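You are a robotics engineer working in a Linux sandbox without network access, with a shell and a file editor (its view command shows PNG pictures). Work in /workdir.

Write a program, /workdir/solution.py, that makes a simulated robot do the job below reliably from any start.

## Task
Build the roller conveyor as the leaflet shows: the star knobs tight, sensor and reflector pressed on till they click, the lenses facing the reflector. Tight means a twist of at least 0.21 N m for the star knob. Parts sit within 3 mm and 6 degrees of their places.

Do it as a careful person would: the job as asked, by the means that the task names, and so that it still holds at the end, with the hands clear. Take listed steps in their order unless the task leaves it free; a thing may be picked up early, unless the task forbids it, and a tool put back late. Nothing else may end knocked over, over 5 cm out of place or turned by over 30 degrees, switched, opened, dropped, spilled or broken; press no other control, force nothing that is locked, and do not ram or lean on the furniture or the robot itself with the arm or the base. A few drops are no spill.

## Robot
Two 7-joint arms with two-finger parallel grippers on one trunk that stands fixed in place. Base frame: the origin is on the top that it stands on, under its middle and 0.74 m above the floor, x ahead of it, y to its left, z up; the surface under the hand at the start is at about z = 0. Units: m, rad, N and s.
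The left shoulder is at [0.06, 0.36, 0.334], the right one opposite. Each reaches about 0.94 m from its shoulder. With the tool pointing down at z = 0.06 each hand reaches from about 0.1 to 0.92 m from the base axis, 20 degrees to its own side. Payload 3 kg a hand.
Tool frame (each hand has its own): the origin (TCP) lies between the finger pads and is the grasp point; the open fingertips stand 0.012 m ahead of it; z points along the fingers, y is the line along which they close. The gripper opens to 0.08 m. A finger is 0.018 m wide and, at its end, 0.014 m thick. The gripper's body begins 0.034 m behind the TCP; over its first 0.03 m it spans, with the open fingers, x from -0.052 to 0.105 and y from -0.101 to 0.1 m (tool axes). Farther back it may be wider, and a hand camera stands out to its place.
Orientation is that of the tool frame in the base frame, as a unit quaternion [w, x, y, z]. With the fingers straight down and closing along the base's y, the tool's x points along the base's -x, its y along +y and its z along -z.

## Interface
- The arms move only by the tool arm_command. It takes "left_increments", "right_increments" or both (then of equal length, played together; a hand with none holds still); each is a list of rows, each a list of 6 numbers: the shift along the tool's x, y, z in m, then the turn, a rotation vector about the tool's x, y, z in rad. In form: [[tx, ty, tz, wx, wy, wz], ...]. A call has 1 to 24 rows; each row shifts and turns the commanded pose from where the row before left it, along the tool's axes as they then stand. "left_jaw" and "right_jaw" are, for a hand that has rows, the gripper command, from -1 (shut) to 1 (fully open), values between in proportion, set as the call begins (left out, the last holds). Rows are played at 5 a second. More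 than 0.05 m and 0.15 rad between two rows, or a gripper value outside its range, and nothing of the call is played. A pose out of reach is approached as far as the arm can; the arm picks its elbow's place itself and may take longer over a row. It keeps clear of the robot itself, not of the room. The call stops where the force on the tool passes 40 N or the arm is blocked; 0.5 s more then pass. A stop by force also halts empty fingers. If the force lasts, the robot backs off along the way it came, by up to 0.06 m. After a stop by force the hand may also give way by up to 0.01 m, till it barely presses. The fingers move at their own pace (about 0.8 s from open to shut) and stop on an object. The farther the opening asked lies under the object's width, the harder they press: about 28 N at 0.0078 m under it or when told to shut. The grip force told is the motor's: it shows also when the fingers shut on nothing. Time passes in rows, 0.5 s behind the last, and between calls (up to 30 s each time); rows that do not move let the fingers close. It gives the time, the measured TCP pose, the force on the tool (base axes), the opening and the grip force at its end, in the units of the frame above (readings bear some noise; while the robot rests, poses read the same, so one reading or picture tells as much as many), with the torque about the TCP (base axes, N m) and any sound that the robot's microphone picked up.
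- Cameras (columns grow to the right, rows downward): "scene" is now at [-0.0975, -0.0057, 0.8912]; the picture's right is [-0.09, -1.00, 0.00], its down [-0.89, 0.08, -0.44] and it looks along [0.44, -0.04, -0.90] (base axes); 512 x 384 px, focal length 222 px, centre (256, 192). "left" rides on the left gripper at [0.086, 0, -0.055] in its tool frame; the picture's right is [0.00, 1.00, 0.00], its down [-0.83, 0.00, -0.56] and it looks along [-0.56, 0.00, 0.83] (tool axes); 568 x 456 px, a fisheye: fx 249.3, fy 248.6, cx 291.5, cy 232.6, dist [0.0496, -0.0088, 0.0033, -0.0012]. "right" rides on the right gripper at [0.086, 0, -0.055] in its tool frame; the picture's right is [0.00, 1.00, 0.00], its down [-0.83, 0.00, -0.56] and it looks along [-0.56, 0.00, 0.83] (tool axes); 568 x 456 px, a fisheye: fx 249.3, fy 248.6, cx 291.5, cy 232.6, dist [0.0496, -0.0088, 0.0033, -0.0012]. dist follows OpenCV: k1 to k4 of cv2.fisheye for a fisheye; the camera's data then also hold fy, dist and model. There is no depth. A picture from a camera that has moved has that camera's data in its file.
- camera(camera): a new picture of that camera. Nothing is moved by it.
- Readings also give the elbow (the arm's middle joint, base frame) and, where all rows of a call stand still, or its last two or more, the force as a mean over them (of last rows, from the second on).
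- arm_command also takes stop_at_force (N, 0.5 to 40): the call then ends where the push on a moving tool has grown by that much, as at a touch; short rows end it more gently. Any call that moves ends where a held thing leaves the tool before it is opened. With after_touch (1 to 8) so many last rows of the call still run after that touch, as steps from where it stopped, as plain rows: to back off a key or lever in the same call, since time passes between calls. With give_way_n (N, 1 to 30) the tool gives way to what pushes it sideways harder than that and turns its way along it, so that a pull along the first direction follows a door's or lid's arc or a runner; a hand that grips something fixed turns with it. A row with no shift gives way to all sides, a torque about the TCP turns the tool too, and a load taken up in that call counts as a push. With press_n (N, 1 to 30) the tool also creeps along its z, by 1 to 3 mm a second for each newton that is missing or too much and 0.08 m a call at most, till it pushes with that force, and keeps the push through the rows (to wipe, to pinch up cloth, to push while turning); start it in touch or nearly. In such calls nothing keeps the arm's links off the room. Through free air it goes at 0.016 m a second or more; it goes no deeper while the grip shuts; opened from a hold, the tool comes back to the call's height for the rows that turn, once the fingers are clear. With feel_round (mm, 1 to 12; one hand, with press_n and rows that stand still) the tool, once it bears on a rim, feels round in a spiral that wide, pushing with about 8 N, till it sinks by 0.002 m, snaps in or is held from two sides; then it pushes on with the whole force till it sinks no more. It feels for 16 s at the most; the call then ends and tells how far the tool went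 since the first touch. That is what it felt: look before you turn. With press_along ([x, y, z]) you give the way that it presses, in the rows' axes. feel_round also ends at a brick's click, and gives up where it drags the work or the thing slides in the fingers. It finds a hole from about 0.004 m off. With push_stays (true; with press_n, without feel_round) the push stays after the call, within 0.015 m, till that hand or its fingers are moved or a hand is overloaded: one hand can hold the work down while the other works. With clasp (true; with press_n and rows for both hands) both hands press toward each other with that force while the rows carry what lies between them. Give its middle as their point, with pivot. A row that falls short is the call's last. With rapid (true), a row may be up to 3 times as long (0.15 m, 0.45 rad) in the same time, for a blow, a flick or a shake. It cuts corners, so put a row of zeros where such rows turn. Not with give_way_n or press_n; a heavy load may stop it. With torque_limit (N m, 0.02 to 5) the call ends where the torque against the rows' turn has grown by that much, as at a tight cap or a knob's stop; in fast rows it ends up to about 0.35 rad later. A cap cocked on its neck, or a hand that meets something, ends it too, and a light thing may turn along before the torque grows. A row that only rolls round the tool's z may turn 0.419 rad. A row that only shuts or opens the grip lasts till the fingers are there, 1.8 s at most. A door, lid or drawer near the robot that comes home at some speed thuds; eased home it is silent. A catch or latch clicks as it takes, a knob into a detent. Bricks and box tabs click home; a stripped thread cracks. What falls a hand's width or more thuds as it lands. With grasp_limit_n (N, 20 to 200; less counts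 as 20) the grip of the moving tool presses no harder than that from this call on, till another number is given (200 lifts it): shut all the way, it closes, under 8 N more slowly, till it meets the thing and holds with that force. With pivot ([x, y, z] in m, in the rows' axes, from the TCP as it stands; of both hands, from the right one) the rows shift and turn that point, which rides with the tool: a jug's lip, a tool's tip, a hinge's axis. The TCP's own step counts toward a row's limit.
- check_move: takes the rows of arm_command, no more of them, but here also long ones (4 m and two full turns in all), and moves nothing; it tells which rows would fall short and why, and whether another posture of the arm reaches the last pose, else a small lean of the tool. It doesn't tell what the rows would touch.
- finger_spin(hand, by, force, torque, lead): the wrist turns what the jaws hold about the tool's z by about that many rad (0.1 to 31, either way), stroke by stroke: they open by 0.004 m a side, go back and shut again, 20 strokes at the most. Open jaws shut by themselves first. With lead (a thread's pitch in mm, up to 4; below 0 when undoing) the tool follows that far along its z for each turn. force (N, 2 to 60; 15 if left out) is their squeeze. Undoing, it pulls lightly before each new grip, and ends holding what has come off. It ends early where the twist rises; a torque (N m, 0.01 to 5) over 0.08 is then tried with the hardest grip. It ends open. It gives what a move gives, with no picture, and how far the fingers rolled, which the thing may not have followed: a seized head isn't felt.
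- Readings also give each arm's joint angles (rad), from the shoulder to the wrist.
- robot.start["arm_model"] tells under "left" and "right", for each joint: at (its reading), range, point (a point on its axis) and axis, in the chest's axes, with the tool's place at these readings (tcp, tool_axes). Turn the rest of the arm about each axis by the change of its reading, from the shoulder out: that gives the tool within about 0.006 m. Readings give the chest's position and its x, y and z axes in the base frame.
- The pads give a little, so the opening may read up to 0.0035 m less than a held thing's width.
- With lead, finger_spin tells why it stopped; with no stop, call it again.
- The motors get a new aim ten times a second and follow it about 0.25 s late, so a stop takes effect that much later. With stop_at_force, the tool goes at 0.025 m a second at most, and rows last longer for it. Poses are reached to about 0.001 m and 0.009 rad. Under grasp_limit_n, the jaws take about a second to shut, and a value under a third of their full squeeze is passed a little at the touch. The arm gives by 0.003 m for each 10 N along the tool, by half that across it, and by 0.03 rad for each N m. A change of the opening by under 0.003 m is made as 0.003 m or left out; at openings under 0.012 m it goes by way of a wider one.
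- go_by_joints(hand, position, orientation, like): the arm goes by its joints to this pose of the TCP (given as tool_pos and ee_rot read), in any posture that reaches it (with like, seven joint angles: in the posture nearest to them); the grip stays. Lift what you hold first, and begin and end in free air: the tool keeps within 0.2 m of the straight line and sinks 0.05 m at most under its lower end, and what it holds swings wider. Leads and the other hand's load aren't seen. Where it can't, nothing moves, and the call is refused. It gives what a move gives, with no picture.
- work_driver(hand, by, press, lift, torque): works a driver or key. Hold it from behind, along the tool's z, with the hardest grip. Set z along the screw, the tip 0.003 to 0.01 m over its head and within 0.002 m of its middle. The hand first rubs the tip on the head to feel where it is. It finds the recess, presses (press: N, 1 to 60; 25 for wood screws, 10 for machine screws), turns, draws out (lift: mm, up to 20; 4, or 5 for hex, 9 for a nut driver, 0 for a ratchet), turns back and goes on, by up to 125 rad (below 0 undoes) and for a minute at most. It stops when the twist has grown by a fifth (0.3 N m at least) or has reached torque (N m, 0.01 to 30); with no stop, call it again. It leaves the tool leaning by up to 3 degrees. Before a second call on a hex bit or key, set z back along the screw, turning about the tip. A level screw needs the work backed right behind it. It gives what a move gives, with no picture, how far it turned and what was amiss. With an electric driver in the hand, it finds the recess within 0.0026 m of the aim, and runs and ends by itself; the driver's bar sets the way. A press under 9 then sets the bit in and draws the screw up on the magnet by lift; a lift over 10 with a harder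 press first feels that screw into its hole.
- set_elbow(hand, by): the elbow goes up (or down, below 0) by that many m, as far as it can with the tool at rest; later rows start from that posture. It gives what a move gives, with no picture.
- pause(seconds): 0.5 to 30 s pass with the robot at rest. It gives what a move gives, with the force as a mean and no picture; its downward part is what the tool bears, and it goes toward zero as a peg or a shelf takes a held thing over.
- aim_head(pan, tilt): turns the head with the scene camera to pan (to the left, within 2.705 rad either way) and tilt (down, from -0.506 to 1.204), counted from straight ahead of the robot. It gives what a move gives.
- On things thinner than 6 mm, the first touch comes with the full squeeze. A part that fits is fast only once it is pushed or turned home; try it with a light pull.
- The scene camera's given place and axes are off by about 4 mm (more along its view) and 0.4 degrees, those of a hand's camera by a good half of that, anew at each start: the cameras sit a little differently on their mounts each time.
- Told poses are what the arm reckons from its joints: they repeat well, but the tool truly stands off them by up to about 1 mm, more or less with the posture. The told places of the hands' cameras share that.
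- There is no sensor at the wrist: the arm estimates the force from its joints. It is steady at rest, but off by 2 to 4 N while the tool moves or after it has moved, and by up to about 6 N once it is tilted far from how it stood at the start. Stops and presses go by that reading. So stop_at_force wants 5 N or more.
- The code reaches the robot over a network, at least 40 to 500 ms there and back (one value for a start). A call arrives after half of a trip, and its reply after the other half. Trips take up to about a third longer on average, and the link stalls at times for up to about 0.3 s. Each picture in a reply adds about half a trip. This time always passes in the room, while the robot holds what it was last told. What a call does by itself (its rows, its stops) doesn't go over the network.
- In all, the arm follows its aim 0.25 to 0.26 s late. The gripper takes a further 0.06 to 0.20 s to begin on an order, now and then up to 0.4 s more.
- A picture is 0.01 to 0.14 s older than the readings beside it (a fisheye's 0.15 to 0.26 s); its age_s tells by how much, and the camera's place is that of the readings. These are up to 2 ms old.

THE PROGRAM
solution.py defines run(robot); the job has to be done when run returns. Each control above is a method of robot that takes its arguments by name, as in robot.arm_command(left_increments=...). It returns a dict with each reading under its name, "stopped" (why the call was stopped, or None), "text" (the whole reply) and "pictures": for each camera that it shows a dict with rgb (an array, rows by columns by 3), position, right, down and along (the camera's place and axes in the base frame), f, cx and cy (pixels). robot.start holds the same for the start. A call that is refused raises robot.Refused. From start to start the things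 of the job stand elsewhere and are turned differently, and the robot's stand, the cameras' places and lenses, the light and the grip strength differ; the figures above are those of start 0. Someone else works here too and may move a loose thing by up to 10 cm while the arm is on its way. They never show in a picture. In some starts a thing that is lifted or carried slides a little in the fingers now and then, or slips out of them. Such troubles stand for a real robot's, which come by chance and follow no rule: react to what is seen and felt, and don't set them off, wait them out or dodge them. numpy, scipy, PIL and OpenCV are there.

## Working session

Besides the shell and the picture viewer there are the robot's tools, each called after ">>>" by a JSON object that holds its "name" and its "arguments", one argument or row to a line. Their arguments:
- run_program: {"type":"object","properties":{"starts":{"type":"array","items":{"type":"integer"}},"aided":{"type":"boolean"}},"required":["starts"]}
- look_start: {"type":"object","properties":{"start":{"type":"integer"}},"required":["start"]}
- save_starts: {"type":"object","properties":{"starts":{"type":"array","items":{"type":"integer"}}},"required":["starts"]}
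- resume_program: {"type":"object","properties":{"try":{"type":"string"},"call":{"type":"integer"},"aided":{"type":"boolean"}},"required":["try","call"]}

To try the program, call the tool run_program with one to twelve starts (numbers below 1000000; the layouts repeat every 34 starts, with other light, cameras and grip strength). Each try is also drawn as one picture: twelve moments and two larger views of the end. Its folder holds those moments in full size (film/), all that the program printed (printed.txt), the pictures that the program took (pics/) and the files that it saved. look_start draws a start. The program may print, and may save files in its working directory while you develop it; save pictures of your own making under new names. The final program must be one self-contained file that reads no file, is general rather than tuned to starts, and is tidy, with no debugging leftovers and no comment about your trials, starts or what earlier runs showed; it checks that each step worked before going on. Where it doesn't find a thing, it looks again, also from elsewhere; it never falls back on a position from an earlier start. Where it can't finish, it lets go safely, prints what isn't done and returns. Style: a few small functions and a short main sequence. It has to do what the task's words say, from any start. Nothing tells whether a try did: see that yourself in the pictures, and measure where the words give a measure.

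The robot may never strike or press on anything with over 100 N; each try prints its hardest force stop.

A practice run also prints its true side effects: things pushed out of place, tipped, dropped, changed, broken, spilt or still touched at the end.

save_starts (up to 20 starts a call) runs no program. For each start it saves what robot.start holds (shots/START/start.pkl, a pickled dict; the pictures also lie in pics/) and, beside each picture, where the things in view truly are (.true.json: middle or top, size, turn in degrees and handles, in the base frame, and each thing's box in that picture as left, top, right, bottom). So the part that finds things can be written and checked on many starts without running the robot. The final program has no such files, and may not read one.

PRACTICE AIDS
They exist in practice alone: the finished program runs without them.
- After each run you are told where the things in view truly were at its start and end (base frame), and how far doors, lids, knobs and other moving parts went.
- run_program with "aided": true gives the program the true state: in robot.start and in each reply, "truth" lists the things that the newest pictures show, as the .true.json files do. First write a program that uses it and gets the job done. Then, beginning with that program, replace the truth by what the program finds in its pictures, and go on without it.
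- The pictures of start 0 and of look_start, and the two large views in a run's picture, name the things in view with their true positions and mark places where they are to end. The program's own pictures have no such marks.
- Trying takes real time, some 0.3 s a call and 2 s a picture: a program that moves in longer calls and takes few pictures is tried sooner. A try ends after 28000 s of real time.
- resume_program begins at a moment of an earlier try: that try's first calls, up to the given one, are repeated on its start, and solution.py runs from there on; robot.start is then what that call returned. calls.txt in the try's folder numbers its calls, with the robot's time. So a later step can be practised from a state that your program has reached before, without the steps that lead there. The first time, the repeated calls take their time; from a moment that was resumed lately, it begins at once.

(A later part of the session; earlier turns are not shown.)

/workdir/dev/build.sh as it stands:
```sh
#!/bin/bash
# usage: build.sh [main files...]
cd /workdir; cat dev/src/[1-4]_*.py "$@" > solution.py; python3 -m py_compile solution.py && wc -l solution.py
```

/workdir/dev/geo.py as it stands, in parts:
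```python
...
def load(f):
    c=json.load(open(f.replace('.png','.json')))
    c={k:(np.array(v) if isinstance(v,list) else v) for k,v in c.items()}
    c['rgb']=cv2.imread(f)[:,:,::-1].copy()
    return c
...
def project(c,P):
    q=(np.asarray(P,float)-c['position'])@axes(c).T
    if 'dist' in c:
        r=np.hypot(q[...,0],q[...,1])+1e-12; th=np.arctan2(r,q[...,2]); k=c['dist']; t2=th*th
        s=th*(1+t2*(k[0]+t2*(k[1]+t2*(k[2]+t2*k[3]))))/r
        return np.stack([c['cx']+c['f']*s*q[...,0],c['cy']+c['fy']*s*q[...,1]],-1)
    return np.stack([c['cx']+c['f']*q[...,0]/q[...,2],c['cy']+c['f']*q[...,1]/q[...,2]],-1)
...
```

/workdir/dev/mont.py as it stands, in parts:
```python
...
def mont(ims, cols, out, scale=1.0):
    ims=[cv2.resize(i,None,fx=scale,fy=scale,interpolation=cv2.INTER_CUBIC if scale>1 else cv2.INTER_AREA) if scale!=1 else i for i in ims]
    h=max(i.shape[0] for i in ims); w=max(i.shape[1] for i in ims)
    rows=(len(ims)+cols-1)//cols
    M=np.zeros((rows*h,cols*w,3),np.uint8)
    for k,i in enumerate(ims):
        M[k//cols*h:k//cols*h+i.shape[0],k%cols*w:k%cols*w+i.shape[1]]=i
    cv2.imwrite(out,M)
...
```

>>> {"name": "run_program", "arguments": {
  "starts": [0,3]
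}}

```text
start 0: the program ran to its end; ended at 62 s after 43 calls; force stops 0; side effects: none; picture: runs/006_start0/film.png
truly, at the start (base frame, m): drive roller middle [0.452, 0.284, 0.02], turned -62.0 degrees; steel roller middle [0.412, 0.262, 0.02], turned -62.0 degrees; steel roller middle [0.493, 0.306, 0.02], turned -62.0 degrees; steel roller middle [0.533, 0.328, 0.02], turned -62.0 degrees; steel roller middle [0.435, -0.38, 0.02], turned -90.0 degrees; steel roller middle [0.481, -0.38, 0.02], turned -90.0 degrees; steel roller middle [0.527, -0.38, 0.02], turned -90.0 degrees; side guide middle [0.165, 0.005, 0.008], turned -86.0 degrees; side guide middle [0.237, -0.037, 0.008], turned -83.0 degrees; end stop middle [0.207, -0.309, 0.023], turned 12.0 degrees; star knob middle [0.314, 0.236, 0.012], turned -71.0 degrees; star knob middle [0.33, -0.26, 0.011], turned -60.0 degrees; star knob middle [0.315, 0.162, 0.012], turned -60.0 degrees; star knob middle [0.282, -0.39, 0.012], turned -113.0 degrees; light sensor middle [0.332, -0.354, 0.018], turned -112.0 degrees; reflector middle [0.176, 0.26, 0.018], turned -100.0 degrees
truly, at the end (base frame, m): drive roller middle [0.452, 0.284, 0.02], turned -62.0 degrees; steel roller middle [0.412, 0.262, 0.02], turned -62.0 degrees; steel roller middle [0.493, 0.306, 0.02], turned -62.0 degrees; steel roller middle [0.533, 0.328, 0.02], turned -62.0 degrees; steel roller middle [0.435, -0.38, 0.02], turned -90.0 degrees; steel roller middle [0.481, -0.38, 0.02], turned -90.0 degrees; steel roller middle [0.527, -0.38, 0.02], turned -90.0 degrees; side guide middle [0.165, 0.005, 0.008], turned -86.0 degrees; side guide middle [0.237, -0.037, 0.008], turned -83.0 degrees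; end stop middle [0.207, -0.309, 0.023], turned 12.0 degrees; star knob middle [0.314, 0.236, 0.012], turned -71.0 degrees; star knob middle [0.33, -0.26, 0.011], turned -60.0 degrees; star knob middle [0.315, 0.162, 0.012], turned -60.0 degrees; star knob middle [0.282, -0.39, 0.012], turned -113.0 degrees; light sensor middle [0.332, -0.354, 0.018], turned -112.0 degrees; reflector middle [0.176, 0.26, 0.018], turned -100.0 degrees
side [0.  0.2 0.1 1.3 0.6 2. ] [ 0.009 -0.384 -0.01   2.567 -0.003  1.36   0.   ] 15.3
cal [ 0.2 -0.   0.   1.   1.3 -0.2] [-0.03  -0.161  0.812  2.55   0.178  0.714 -0.663] 19.9
cal [ 0.  -0.4 -0.  -1.7  0.  -0. ] [-0.199 -0.195  0.983  2.545  0.246  0.721  0.59 ] 23.0
cal [-0.  -0.2  0.4 -4.  -3.   0.2] [-0.417 -0.286  1.208  2.534  0.394  0.757  1.782] 26.4
mid [-0.1 -0.2  0.2  0.3 -1.1 -1.6] [-0.284  0.134  0.929  2.185  0.145  1.199  0.586] 30.3
side [0.2 0.2 0.1 2.9 0.6 2.3] [ 0.225 -0.358 -0.021  2.545  0.072  1.349  0.178] 40.5
cal [ 0.2  0.   0.2 -0.3 -2.3  2.5] [ 1.892  0.159 -0.988  2.3    0.194  0.761 -0.529] 46.4
cal [ 0.1  0.2  0.2 -1.7 -3.3 -0. ] [ 2.093  0.236 -1.19   2.297  0.312  0.777  0.686] 49.6
cal [ 0.3 -0.3  0.2 -0.3  2.3 -1.2] [ 2.267  0.468 -1.389  2.271  0.613  0.88   1.777] 52.9
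mid [-0.1  0.  -0.3  0.   2.2  0. ] [ 1.627  0.428 -0.965  1.916  0.599  1.377  0.408] 56.9
cpu 2.545757424

start 3: the program ran to its end; ended at 56 s after 43 calls; force stops 0; side effects: none; picture: runs/006_start3/film.png
truly, at the start (base frame, m): drive roller middle [0.521, 0.396, 0.02], turned -119.0 degrees; steel roller middle [0.481, 0.418, 0.02], turned -119.0 degrees; steel roller middle [0.562, 0.374, 0.02], turned -119.0 degrees; steel roller middle [0.602, 0.352, 0.02], turned -119.0 degrees; steel roller middle [0.353, -0.228, 0.02], turned -89.0 degrees; steel roller middle [0.399, -0.227, 0.02], turned -89.0 degrees; steel roller middle [0.445, -0.225, 0.02], turned -89.0 degrees; side guide middle [0.189, 0.027, 0.008], turned -93.0 degrees; side guide middle [0.266, 0.026, 0.008], turned -84.0 degrees; end stop middle [0.102, -0.165, 0.023], turned 23.0 degrees; star knob middle [0.195, 0.333, 0.012], turned -87.0 degrees; star knob middle [0.247, -0.164, 0.012], turned -90.0 degrees; star knob middle [0.3, 0.289, 0.012], turned -86.0 degrees; star knob middle [0.286, -0.225, 0.012], turned -91.0 degrees; light sensor middle [0.243, -0.219, 0.018], turned -65.0 degrees; reflector middle [0.354, 0.434, 0.018], turned -114.0 degrees
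truly, at the end (base frame, m): drive roller middle [0.521, 0.396, 0.02], turned -119.0 degrees; steel roller middle [0.481, 0.418, 0.02], turned -119.0 degrees; steel roller middle [0.562, 0.374, 0.02], turned -119.0 degrees; steel roller middle [0.602, 0.352, 0.02], turned -119.0 degrees; steel roller middle [0.353, -0.228, 0.02], turned -89.0 degrees; steel roller middle [0.399, -0.227, 0.02], turned -89.0 degrees; steel roller middle [0.445, -0.225, 0.02], turned -89.0 degrees; side guide middle [0.189, 0.027, 0.008], turned -93.0 degrees; side guide middle [0.266, 0.026, 0.008], turned -84.0 degrees; end stop middle [0.102, -0.165, 0.023], turned 23.0 degrees; star knob middle [0.195, 0.333, 0.012], turned -87.0 degrees; star knob middle [0.247, -0.164, 0.012], turned -90.0 degrees; star knob middle [0.3, 0.289, 0.012], turned -86.0 degrees; star knob middle [0.286, -0.225, 0.012], turned -91.0 degrees; light sensor middle [0.243, -0.219, 0.018], turned -65.0 degrees; reflector middle [0.354, 0.434, 0.018], turned -114.0 degrees
side [ 0.2 -0.2 -0.1  0.3 -1.1 -1.6] [-0.017 -0.386  0.017  2.567  0.005  1.36  -0.003] 13.5
cal [-0.1 -0.1  0.2  2.3  0.3  3.5] [-0.023 -0.157  0.803  2.548  0.176  0.712 -0.663] 17.5
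cal [-0.2  0.2 -0.3  1.7 -1.7 -1.7] [-0.202 -0.201  0.986  2.548  0.255  0.719  0.583] 20.5
cal [ 0.2 -0.3  0.2 -1.6 -3.3 -3.5] [-0.422 -0.293  1.213  2.534  0.401  0.756  1.778] 23.3
mid [-0.5  0.   0.4  3.3 -1.1  0.7] [-0.291  0.133  0.935  2.189  0.145  1.196  0.583] 26.8
side [ 0.1  0.2 -0.2  3.3  2.2  0.7] [ 0.23  -0.358 -0.026  2.543  0.07   1.353  0.178] 36.1
cal [-0.  -0.2 -0.1 -0.   0.   0.2] [ 1.904  0.164 -1.     2.299  0.201  0.764 -0.536] 41.4
cal [-0.1  0.3 -0.2 -1.7 -3.3 -1.7] [ 2.1    0.241 -1.197  2.295  0.319  0.78   0.679] 44.2
cal [ 0.3 -0.3  0.   1.   1.3 -1.2] [ 2.267  0.469 -1.389  2.269  0.618  0.883  1.773] 47.2
mid [-0.2 -0.3  0.1 -4.3  2.2  4.2] [ 1.628  0.424 -0.965  1.922  0.6    1.372  0.412] 50.7
cpu 2.566194457
```

```bash
cd /workdir; ls runs; cat $(ls -d runs/* | tail -1)/calls.txt | tr '\n' ';'
```

```text
003_start0
004_start0
005_start0
006_start0
006_start3
1 3.3 s arm_command;2 3.6 s check_move;3 6.3 s arm_command;4 7.3 s arm_command;5 7.4 s check_move;6 10.2 s arm_command;7 10.2 s camera;8 12.1 s go_by_joints;9 12.2 s check_move;10 13.5 s arm_command;11 13.6 s camera;12 16.1 s go_by_joints;13 16.1 s check_move;14 17.5 s arm_command;15 17.5 s camera;16 20.5 s arm_command;17 20.5 s camera;18 23.3 s arm_command;19 23.4 s camera;20 23.4 s check_move;21 26.8 s arm_command;22 26.8 s camera;23 29.9 s go_by_joints;24 29.9 s check_move;25 31.3 s arm_command;26 34.0 s go_by_joints;27 34.0 s check_move;28 36.1 s arm_command;29 36.2 s camera;30 40.0 s go_by_joints;31 40.0 s check_move;32 41.4 s arm_command;33 41.4 s camera;34 44.2 s arm_command;35 44.2 s camera;36 47.2 s arm_command;37 47.3 s camera;38 47.4 s check_move;39 50.7 s arm_command;40 50.8 s camera;41 54.2 s go_by_joints;42 54.3 s check_move;43 55.6 s arm_command;
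```

```bash
cd /workdir; sed -i '/if arm: print/d; /print(.cpu/d' dev/m_survey.py; dev/build.sh dev/m_survey.py
```

```text
549 solution.py
```

>>> {"name": "run_program", "arguments": {
  "starts": [6,7,9,21,25,27]
}}

```text
start 6: the program ran to its end; ended at 66 s after 43 calls; force stops 0; side effects: none; picture: runs/007_start6/film.png
truly, at the start (base frame, m): drive roller middle [0.415, 0.436, 0.02], turned -90.0 degrees; steel roller middle [0.369, 0.436, 0.02], turned -90.0 degrees; steel roller middle [0.461, 0.436, 0.02], turned -90.0 degrees; steel roller middle [0.507, 0.435, 0.02], turned -90.0 degrees; steel roller middle [0.401, -0.141, 0.02], turned -113.0 degrees; steel roller middle [0.443, -0.159, 0.02], turned -113.0 degrees; steel roller middle [0.485, -0.177, 0.02], turned -113.0 degrees; side guide middle [0.2, 0.229, 0.008], turned -87.0 degrees; side guide middle [0.261, 0.156, 0.008], turned -96.0 degrees; end stop middle [0.147, -0.008, 0.023], turned -3.0 degrees; star knob middle [0.266, 0.427, 0.012], turned -117.0 degrees; star knob middle [0.26, -0.048, 0.012], turned -79.0 degrees; star knob middle [0.307, 0.351, 0.012], turned -86.0 degrees; star knob middle [0.251, -0.13, 0.012], turned -76.0 degrees; light sensor middle [0.181, -0.135, 0.018], turned -127.0 degrees; reflector middle [0.231, 0.512, 0.018], turned -60.0 degrees
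truly, at the end (base frame, m): drive roller middle [0.415, 0.436, 0.02], turned -90.0 degrees; steel roller middle [0.369, 0.436, 0.02], turned -90.0 degrees; steel roller middle [0.461, 0.436, 0.02], turned -90.0 degrees; steel roller middle [0.507, 0.435, 0.02], turned -90.0 degrees; steel roller middle [0.401, -0.141, 0.02], turned -113.0 degrees; steel roller middle [0.443, -0.159, 0.02], turned -113.0 degrees; steel roller middle [0.485, -0.177, 0.02], turned -113.0 degrees; side guide middle [0.2, 0.229, 0.008], turned -87.0 degrees; side guide middle [0.261, 0.156, 0.008], turned -96.0 degrees; end stop middle [0.147, -0.008, 0.023], turned -3.0 degrees; star knob middle [0.266, 0.427, 0.012], turned -117.0 degrees; star knob middle [0.26, -0.048, 0.012], turned -79.0 degrees; star knob middle [0.307, 0.351, 0.012], turned -86.0 degrees; star knob middle [0.251, -0.13, 0.012], turned -76.0 degrees; light sensor middle [0.181, -0.135, 0.018], turned -127.0 degrees; reflector middle [0.231, 0.512, 0.018], turned -60.0 degrees

start 7: the program ran to its end; ended at 71 s after 43 calls; force stops 0; side effects: none; picture: runs/007_start7/film.png
truly, at the start (base frame, m): drive roller middle [0.413, 0.367, 0.02], turned -74.0 degrees; steel roller middle [0.369, 0.354, 0.02], turned -74.0 degrees; steel roller middle [0.458, 0.38, 0.02], turned -74.0 degrees; steel roller middle [0.502, 0.392, 0.02], turned -74.0 degrees; steel roller middle [0.435, -0.223, 0.02], turned -108.0 degrees; steel roller middle [0.478, -0.237, 0.02], turned -108.0 degrees; steel roller middle [0.522, -0.251, 0.02], turned -108.0 degrees; side guide middle [0.16, 0.057, 0.008], turned -73.0 degrees; side guide middle [0.25, 0.077, 0.008], turned -93.0 degrees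; end stop middle [0.233, -0.234, 0.023], turned -6.0 degrees; star knob middle [0.243, 0.349, 0.012], turned -98.0 degrees; star knob middle [0.31, -0.165, 0.012], turned -102.0 degrees; star knob middle [0.367, 0.149, 0.012], turned -92.0 degrees; star knob middle [0.176, -0.203, 0.012], turned -120.0 degrees; light sensor middle [0.284, -0.31, 0.018], turned -111.0 degrees; reflector middle [0.275, 0.283, 0.018], turned -53.0 degrees
truly, at the end (base frame, m): drive roller middle [0.413, 0.367, 0.02], turned -74.0 degrees; steel roller middle [0.369, 0.354, 0.02], turned -74.0 degrees; steel roller middle [0.458, 0.38, 0.02], turned -74.0 degrees; steel roller middle [0.502, 0.392, 0.02], turned -74.0 degrees; steel roller middle [0.435, -0.223, 0.02], turned -108.0 degrees; steel roller middle [0.478, -0.237, 0.02], turned -108.0 degrees; steel roller middle [0.522, -0.251, 0.02], turned -108.0 degrees; side guide middle [0.16, 0.057, 0.008], turned -73.0 degrees; side guide middle [0.25, 0.077, 0.008], turned -93.0 degrees; end stop middle [0.233, -0.234, 0.023], turned -6.0 degrees; star knob middle [0.243, 0.349, 0.012], turned -98.0 degrees; star knob middle [0.31, -0.165, 0.012], turned -102.0 degrees; star knob middle [0.367, 0.149, 0.012], turned -92.0 degrees; star knob middle [0.176, -0.203, 0.012], turned -120.0 degrees; light sensor middle [0.284, -0.31, 0.018], turned -111.0 degrees; reflector middle [0.275, 0.283, 0.018], turned -53.0 degrees

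start 9: the program ran to its end; ended at 64 s after 43 calls; force stops 0; side effects: none; picture: runs/007_start9/film.png
truly, at the start (base frame, m): drive roller middle [0.424, 0.298, 0.02], turned -77.0 degrees; steel roller middle [0.379, 0.288, 0.02], turned -77.0 degrees; steel roller middle [0.469, 0.308, 0.02], turned -77.0 degrees; steel roller middle [0.514, 0.318, 0.02], turned -77.0 degrees; steel roller middle [0.349, -0.324, 0.02], turned -89.0 degrees; steel roller middle [0.395, -0.323, 0.02], turned -89.0 degrees; steel roller middle [0.441, -0.322, 0.02], turned -89.0 degrees; side guide middle [0.208, -0.064, 0.008], turned -93.0 degrees; side guide middle [0.286, -0.03, 0.008], turned -94.0 degrees; end stop middle [0.153, -0.226, 0.023], turned 3.0 degrees; star knob middle [0.217, 0.131, 0.012], turned -118.0 degrees; star knob middle [0.274, -0.225, 0.012], turned -56.0 degrees; star knob middle [0.381, 0.039, 0.012], turned -97.0 degrees; star knob middle [0.226, -0.313, 0.012], turned -70.0 degrees; light sensor middle [0.279, -0.443, 0.018], turned -126.0 degrees; reflector middle [0.188, 0.271, 0.018], turned -120.0 degrees
truly, at the end (base frame, m): drive roller middle [0.424, 0.298, 0.02], turned -77.0 degrees; steel roller middle [0.379, 0.288, 0.02], turned -77.0 degrees; steel roller middle [0.469, 0.308, 0.02], turned -77.0 degrees; steel roller middle [0.514, 0.318, 0.02], turned -77.0 degrees; steel roller middle [0.349, -0.324, 0.02], turned -89.0 degrees; steel roller middle [0.395, -0.323, 0.02], turned -89.0 degrees; steel roller middle [0.441, -0.322, 0.02], turned -89.0 degrees; side guide middle [0.208, -0.064, 0.008], turned -93.0 degrees; side guide middle [0.286, -0.03, 0.008], turned -94.0 degrees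; end stop middle [0.153, -0.226, 0.023], turned 3.0 degrees; star knob middle [0.217, 0.131, 0.012], turned -118.0 degrees; star knob middle [0.274, -0.225, 0.012], turned -56.0 degrees; star knob middle [0.381, 0.039, 0.012], turned -97.0 degrees; star knob middle [0.226, -0.313, 0.012], turned -70.0 degrees; light sensor middle [0.279, -0.443, 0.018], turned -126.0 degrees; reflector middle [0.188, 0.271, 0.018], turned -120.0 degrees

start 21: the program ran to its end; ended at 62 s after 43 calls; force stops 0; side effects: none; picture: runs/007_start21/film.png
truly, at the start (base frame, m): drive roller middle [0.421, 0.411, 0.02], turned -123.0 degrees; steel roller middle [0.383, 0.436, 0.02], turned -123.0 degrees; steel roller middle [0.46, 0.386, 0.02], turned -123.0 degrees; steel roller middle [0.498, 0.361, 0.02], turned -123.0 degrees; steel roller middle [0.374, -0.316, 0.02], turned -87.0 degrees; steel roller middle [0.42, -0.314, 0.02], turned -87.0 degrees; steel roller middle [0.466, -0.311, 0.02], turned -87.0 degrees; side guide middle [0.185, 0.089, 0.008], turned -93.0 degrees; side guide middle [0.261, 0.028, 0.008], turned -90.0 degrees; end stop middle [0.097, -0.161, 0.023], turned 36.0 degrees; star knob middle [0.21, 0.292, 0.012], turned -117.0 degrees; star knob middle [0.267, -0.184, 0.012], turned -66.0 degrees; star knob middle [0.27, 0.216, 0.012], turned -95.0 degrees; star knob middle [0.361, -0.165, 0.012], turned -116.0 degrees; light sensor middle [0.175, -0.292, 0.018], turned -88.0 degrees; reflector middle [0.272, 0.297, 0.018], turned -98.0 degrees
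truly, at the end (base frame, m): drive roller middle [0.421, 0.411, 0.02], turned -123.0 degrees; steel roller middle [0.383, 0.436, 0.02], turned -123.0 degrees; steel roller middle [0.46, 0.386, 0.02], turned -123.0 degrees; steel roller middle [0.498, 0.361, 0.02], turned -123.0 degrees; steel roller middle [0.374, -0.316, 0.02], turned -87.0 degrees; steel roller middle [0.42, -0.314, 0.02], turned -87.0 degrees; steel roller middle [0.466, -0.311, 0.02], turned -87.0 degrees; side guide middle [0.185, 0.089, 0.008], turned -93.0 degrees; side guide middle [0.261, 0.028, 0.008], turned -90.0 degrees; end stop middle [0.097, -0.161, 0.023], turned 36.0 degrees; star knob middle [0.21, 0.292, 0.012], turned -117.0 degrees; star knob middle [0.267, -0.184, 0.012], turned -66.0 degrees; star knob middle [0.27, 0.216, 0.012], turned -95.0 degrees; star knob middle [0.361, -0.165, 0.012], turned -116.0 degrees; light sensor middle [0.175, -0.292, 0.018], turned -88.0 degrees; reflector middle [0.272, 0.297, 0.018], turned -98.0 degrees

start 25: the program ran to its end; ended at 71 s after 43 calls; force stops 0; side effects: none; picture: runs/007_start25/film.png
truly, at the start (base frame, m): drive roller middle [0.441, 0.396, 0.02], turned -75.0 degrees; steel roller middle [0.397, 0.384, 0.02], turned -75.0 degrees; steel roller middle [0.485, 0.408, 0.02], turned -75.0 degrees; steel roller middle [0.53, 0.42, 0.02], turned -75.0 degrees; steel roller middle [0.42, -0.334, 0.02], turned -62.0 degrees; steel roller middle [0.461, -0.312, 0.02], turned -62.0 degrees; steel roller middle [0.502, -0.291, 0.02], turned -62.0 degrees; side guide middle [0.193, 0.097, 0.008], turned -88.0 degrees; side guide middle [0.252, 0.021, 0.008], turned -89.0 degrees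; end stop middle [0.165, -0.226, 0.023], turned 36.0 degrees; star knob middle [0.17, 0.291, 0.012], turned -109.0 degrees; star knob middle [0.291, -0.179, 0.012], turned -115.0 degrees; star knob middle [0.301, 0.315, 0.012], turned -65.0 degrees; star knob middle [0.269, -0.233, 0.012], turned -99.0 degrees; light sensor middle [0.293, -0.301, 0.018], turned -109.0 degrees; reflector middle [0.229, 0.293, 0.018], turned -66.0 degrees
truly, at the end (base frame, m): drive roller middle [0.441, 0.396, 0.02], turned -75.0 degrees; steel roller middle [0.397, 0.384, 0.02], turned -75.0 degrees; steel roller middle [0.485, 0.408, 0.02], turned -75.0 degrees; steel roller middle [0.53, 0.42, 0.02], turned -75.0 degrees; steel roller middle [0.42, -0.334, 0.02], turned -62.0 degrees; steel roller middle [0.461, -0.312, 0.02], turned -62.0 degrees; steel roller middle [0.502, -0.291, 0.02], turned -62.0 degrees; side guide middle [0.193, 0.097, 0.008], turned -88.0 degrees; side guide middle [0.252, 0.021, 0.008], turned -89.0 degrees; end stop middle [0.165, -0.226, 0.023], turned 36.0 degrees; star knob middle [0.17, 0.291, 0.012], turned -109.0 degrees; star knob middle [0.291, -0.179, 0.012], turned -115.0 degrees; star knob middle [0.301, 0.315, 0.012], turned -65.0 degrees; star knob middle [0.269, -0.233, 0.012], turned -99.0 degrees; light sensor middle [0.293, -0.301, 0.018], turned -109.0 degrees; reflector middle [0.229, 0.293, 0.018], turned -66.0 degrees

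start 27: the program ran to its end; ended at 63 s after 43 calls; force stops 0; side effects: none; picture: runs/007_start27/film.png
truly, at the start (base frame, m): drive roller middle [0.513, 0.295, 0.02], turned -96.0 degrees; steel roller middle [0.468, 0.3, 0.02], turned -96.0 degrees; steel roller middle [0.559, 0.29, 0.02], turned -96.0 degrees; steel roller middle [0.605, 0.285, 0.02], turned -96.0 degrees; steel roller middle [0.423, -0.402, 0.02], turned -91.0 degrees; steel roller middle [0.469, -0.402, 0.02], turned -91.0 degrees; steel roller middle [0.515, -0.403, 0.02], turned -91.0 degrees; side guide middle [0.204, -0.008, 0.008], turned -92.0 degrees; side guide middle [0.264, -0.057, 0.008], turned -89.0 degrees; end stop middle [0.228, -0.376, 0.023], turned 4.0 degrees; star knob middle [0.384, 0.251, 0.012], turned -112.0 degrees; star knob middle [0.358, -0.302, 0.012], turned -69.0 degrees; star knob middle [0.365, 0.155, 0.012], turned -113.0 degrees; star knob middle [0.203, -0.245, 0.012], turned -72.0 degrees; reflector middle [0.159, 0.172, 0.018], turned -98.0 degrees; leaflet middle [0.65, -0.084, 0.133], turned -96.0 degrees
truly, at the end (base frame, m): drive roller middle [0.513, 0.295, 0.02], turned -96.0 degrees; steel roller middle [0.468, 0.3, 0.02], turned -96.0 degrees; steel roller middle [0.559, 0.29, 0.02], turned -96.0 degrees; steel roller middle [0.605, 0.285, 0.02], turned -96.0 degrees; steel roller middle [0.423, -0.402, 0.02], turned -91.0 degrees; steel roller middle [0.469, -0.402, 0.02], turned -91.0 degrees; steel roller middle [0.515, -0.403, 0.02], turned -91.0 degrees; side guide middle [0.204, -0.008, 0.008], turned -92.0 degrees; side guide middle [0.264, -0.057, 0.008], turned -89.0 degrees; end stop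 middle [0.228, -0.376, 0.023], turned 4.0 degrees; star knob middle [0.384, 0.251, 0.012], turned -112.0 degrees; star knob middle [0.358, -0.302, 0.012], turned -69.0 degrees; star knob middle [0.365, 0.155, 0.012], turned -113.0 degrees; star knob middle [0.203, -0.245, 0.012], turned -72.0 degrees; light sensor middle [0.183, -0.384, 0.018], turned -113.0 degrees; reflector middle [0.159, 0.172, 0.018], turned -98.0 degrees
```

```bash
cd /workdir; python3 - <<'E'
import sys; sys.path.insert(0,'dev')
from geo import *; from mont import mont
ims=[]
for s in (6,9,21,25):
    L=pickle.load(open(f'runs/007_start{s}/log.pkl','rb'))
    ims+=[L[i]['pic']['rgb'][:,:,::-1] for i in (0,1,2,5,6)]
mont(ims,5,'v/a.png',0.7)
E
```

```text
(no output)
```

View /workdir/v/a.png

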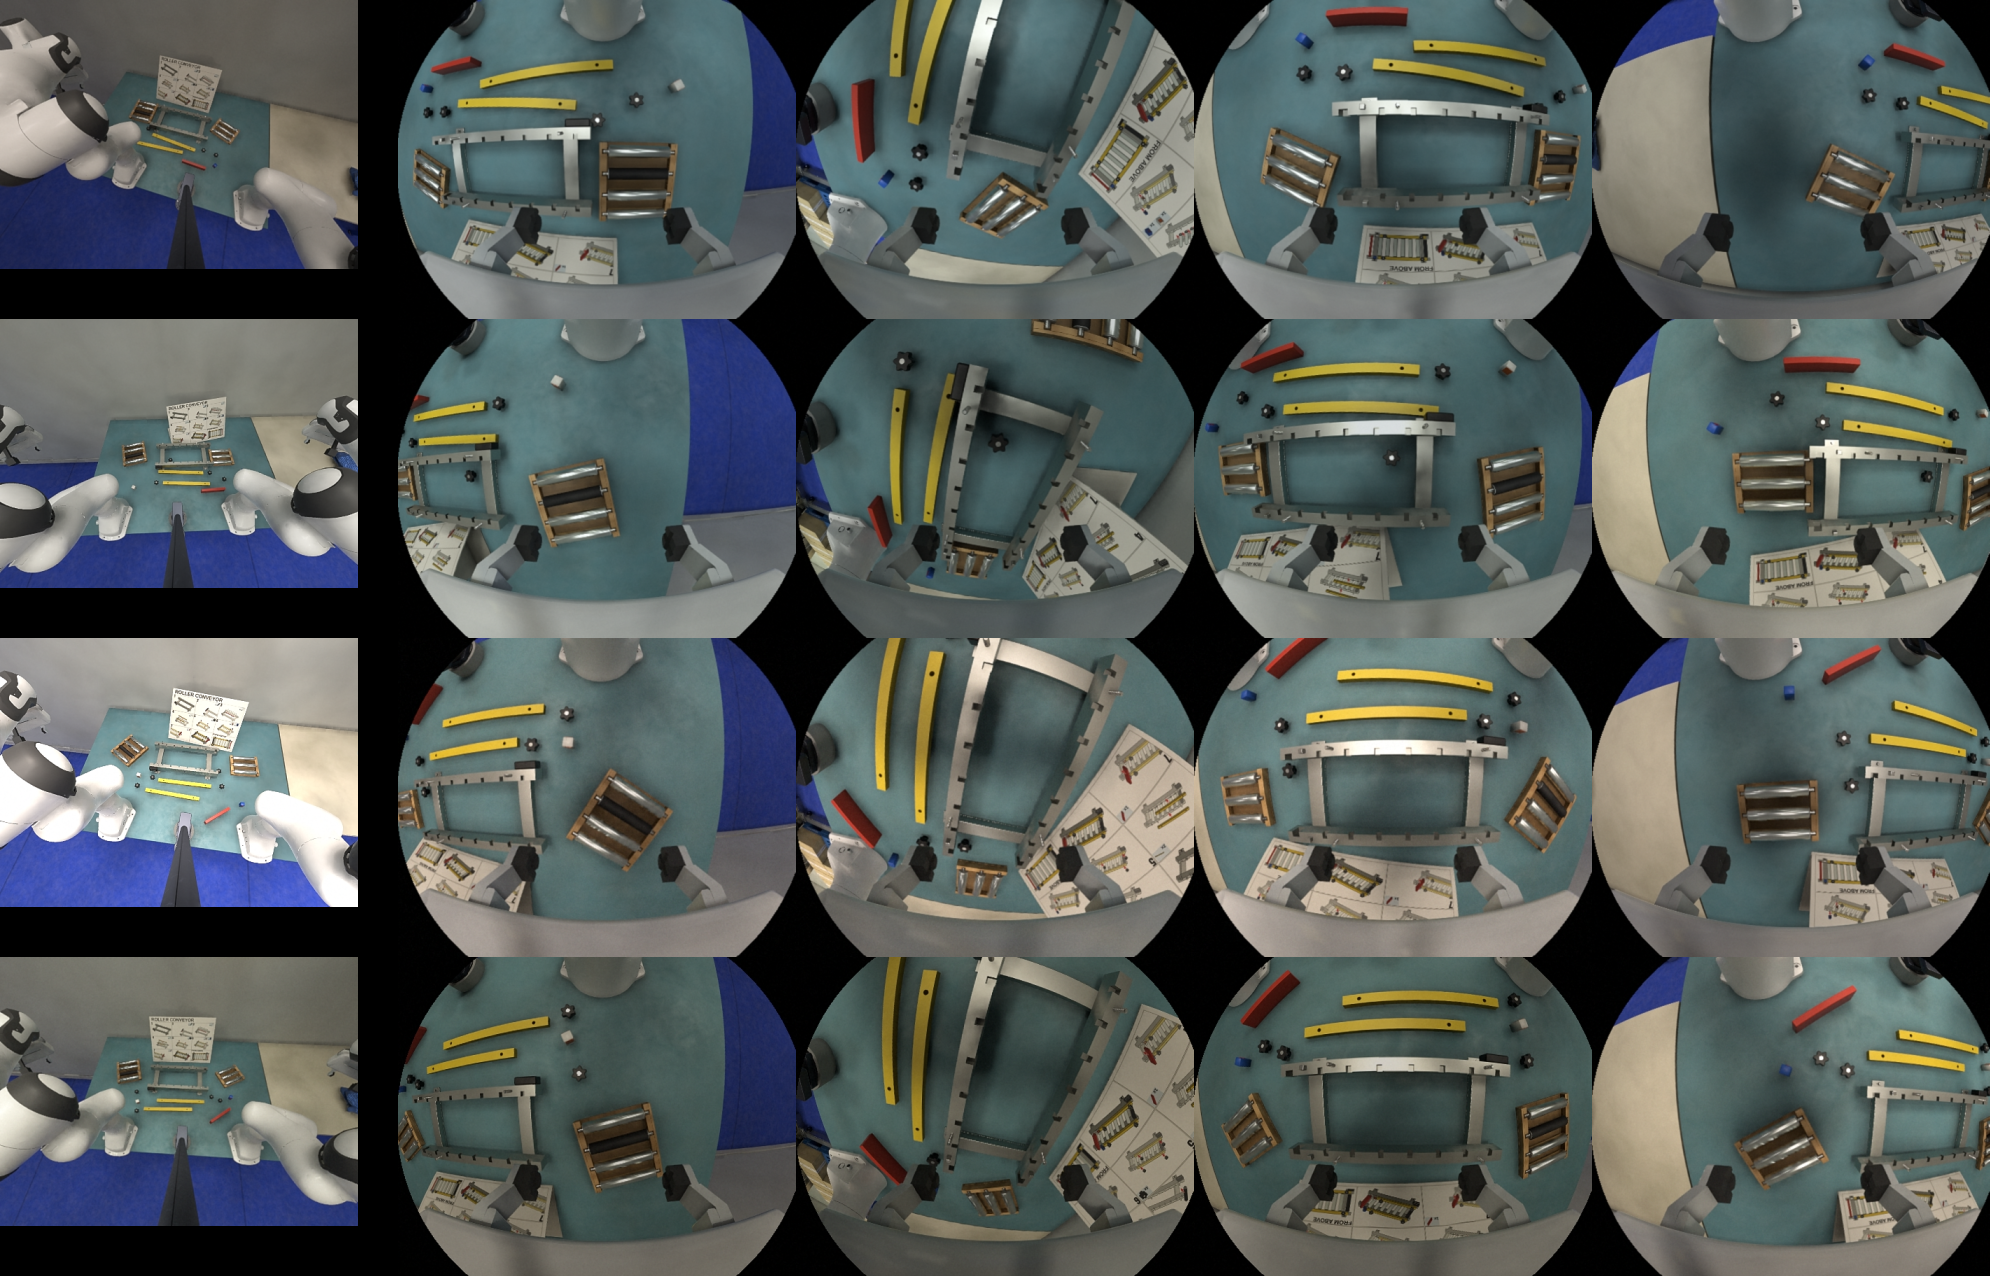

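```bash
cd /workdir
python3 - <<'E'
import sys; sys.path.insert(0,'dev')
from geo import *; from mont import mont
np.set_printoptions(precision=2,suppress=True,linewidth=200)
runs={0:'006',3:'006',6:'007',7:'007',9:'007',21:'007',25:'007',27:'007'}
for s,r in runs.items():
    L=pickle.load(open(f'runs/{r}_start{s}/log.pkl','rb'))
    T=json.load(open(f'shots/{s}/pics/000_scene.true.json'))['things']
    for i in (1,6):
        c=L[i]['pic']; im=np.log(cv2.GaussianBlur(c['rgb'].astype(np.float32),(0,0),0.8)+8)
        def at(P):
            uv=project(c,np.array(P)).astype(np.float32).reshape(1,-1,2); v=cv2.remap(im,uv[...,0],uv[...,1],cv2.INTER_LINEAR)[0]
            return np.c_[v[:,0]-v[:,1],v[:,2]-v[:,1],v[:,1]]
        X,Y=np.meshgrid(np.arange(.15,.45,.01),np.arange(-.15,.15,.01)+(0.36 if i==1 else -0.25))
        v=at(np.stack([X,Y,0*X],-1).reshape(-1,3)); t=np.median(v[v[:,0]<-0.1],0)
        out=f"{s} tab{t} sd{v[v[:,0]<t[0]+.12].std(0)}"; seen=set()
        for th in T:
            p=np.array(th['centre']); n=th['name']
            if n in seen or (p[1]>0.03)!=(i==1) or n=='steel roller': continue
            seen.add(n); p[2]=th['foot_top_z'][1]
            if n=='star knob': p[0]+=.009
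            out+=f" {n[:2]}{n[-2:]}{at(p)[0]-t}"
        print(out)
E
```

```text
0 tab[-0.25  0.05  4.8 ] sd[0.02 0.01 0.11] drer[ 0.25 -0.04 -0.95] stob[ 0.18 -0.03 -0.8 ] reor[ 0.25 -0.07  0.48]
0 tab[-0.23  0.03  4.69] sd[0.03 0.04 0.22] side[ 0.36 -1.09  0.65] enop[ 1.19 -0.16 -0.53] stob[ 0.23 -0.06 -0.93] lior[-0.09  0.54 -0.21]
3 tab[-0.17 -0.02  4.65] sd[0.02 0.01 0.16] drer[ 0.25 -0.06 -1.  ] stob[ 0.24 -0.05 -0.82] reor[ 0.24 -0.06  0.49]
3 tab[-0.17 -0.01  4.38] sd[0.03 0.04 0.22] side[ 0.35 -1.    0.7 ] enop[ 0.68 -0.07  0.04] stob[ 0.23 -0.05  0.58] lior[-0.17  0.55 -0.04]
6 tab[-0.26  0.03  4.61] sd[0.03 0.02 0.19] drer[ 0.24 -0.03 -1.15] side[ 0.36 -0.9   0.62] stob[ 0.22 -0.03 -0.54] reor[ 0.24 -0.06  0.57]
6 tab[-0.25  0.03  4.51] sd[0.03 0.05 0.22] enop[ 1.12 -0.17 -0.3 ] stob[ 0.18 -0.03 -0.71] lior[0.02 0.4  0.15]
7 tab[-0.19  0.    4.91] sd[0.02 0.01 0.12] drer[ 0.25 -0.05 -1.01] side[ 0.36 -1.13  0.33] stob[ 0.21 -0.05 -0.76] reor[ 0.23 -0.05  0.55]
7 tab[-0.18  0.    4.59] sd[0.03 0.04 0.18] enop[ 0.91 -0.13 -0.1 ] stob[ 0.16 -0.05 -0.6 ] lior[-0.13  0.54 -0.31]
9 tab[-0.27  0.02  4.72] sd[0.02 0.01 0.11] drer[ 0.25 -0.05 -0.94] stob[ 0.21 -0.05 -0.77] reor[ 0.26 -0.07  0.58]
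9 tab[-0.21 -0.02  4.6 ] sd[0.03 0.02 0.23] side[ 0.36 -1.07  0.66] enop[ 1.1  -0.18 -0.29] stob[ 0.23 -0.04 -0.25] lior[-0.04  0.47  0.07]
21 tab[-0.18 -0.01  4.72] sd[0.02 0.01 0.15] drer[ 0.27 -0.04 -1.05] side[ 0.36 -1.04  0.56] stob[ 0.24 -0.05 -0.18] reor[ 0.24 -0.06  0.62]
21 tab[-0.19 -0.    4.66] sd[0.03 0.05 0.19] side[ 0.36 -1.18  0.59] enop[ 1.06 -0.16 -0.23] stob[ 0.14 -0.05 -0.39] lior[-0.    0.44 -0.06]
25 tab[-0.21 -0.05  4.51] sd[0.02 0.01 0.14] drer[ 0.27 -0.1  -1.28] side[ 0.37 -1.13  0.49] stob[ 0.23 -0.04 -0.62] reor[ 0.25 -0.06  0.61]
25 tab[-0.18 -0.03  4.65] sd[0.03 0.04 0.2 ] side[ 0.37 -1.19  0.67] enop[ 1.09 -0.15 -0.27] stob[ 0.24 -0.04 -0.24] lior[-0.02  0.44 -0.24]
27 tab[-0.26  0.02  4.83] sd[0.02 0.01 0.14] drer[ 0.29 -0.04 -0.81] stob[ 0.23 -0.05 -0.68] reor[ 0.26 -0.07  0.65]
27 tab[-0.25  0.03  4.63] sd[0.03 0.05 0.29] side[ 0.37 -1.16  0.64] enop[ 1.11 -0.15 -0.63] stob[ 0.12 -0.01 -0.97] leet[ 0.25 -0.03 -4.63]
```

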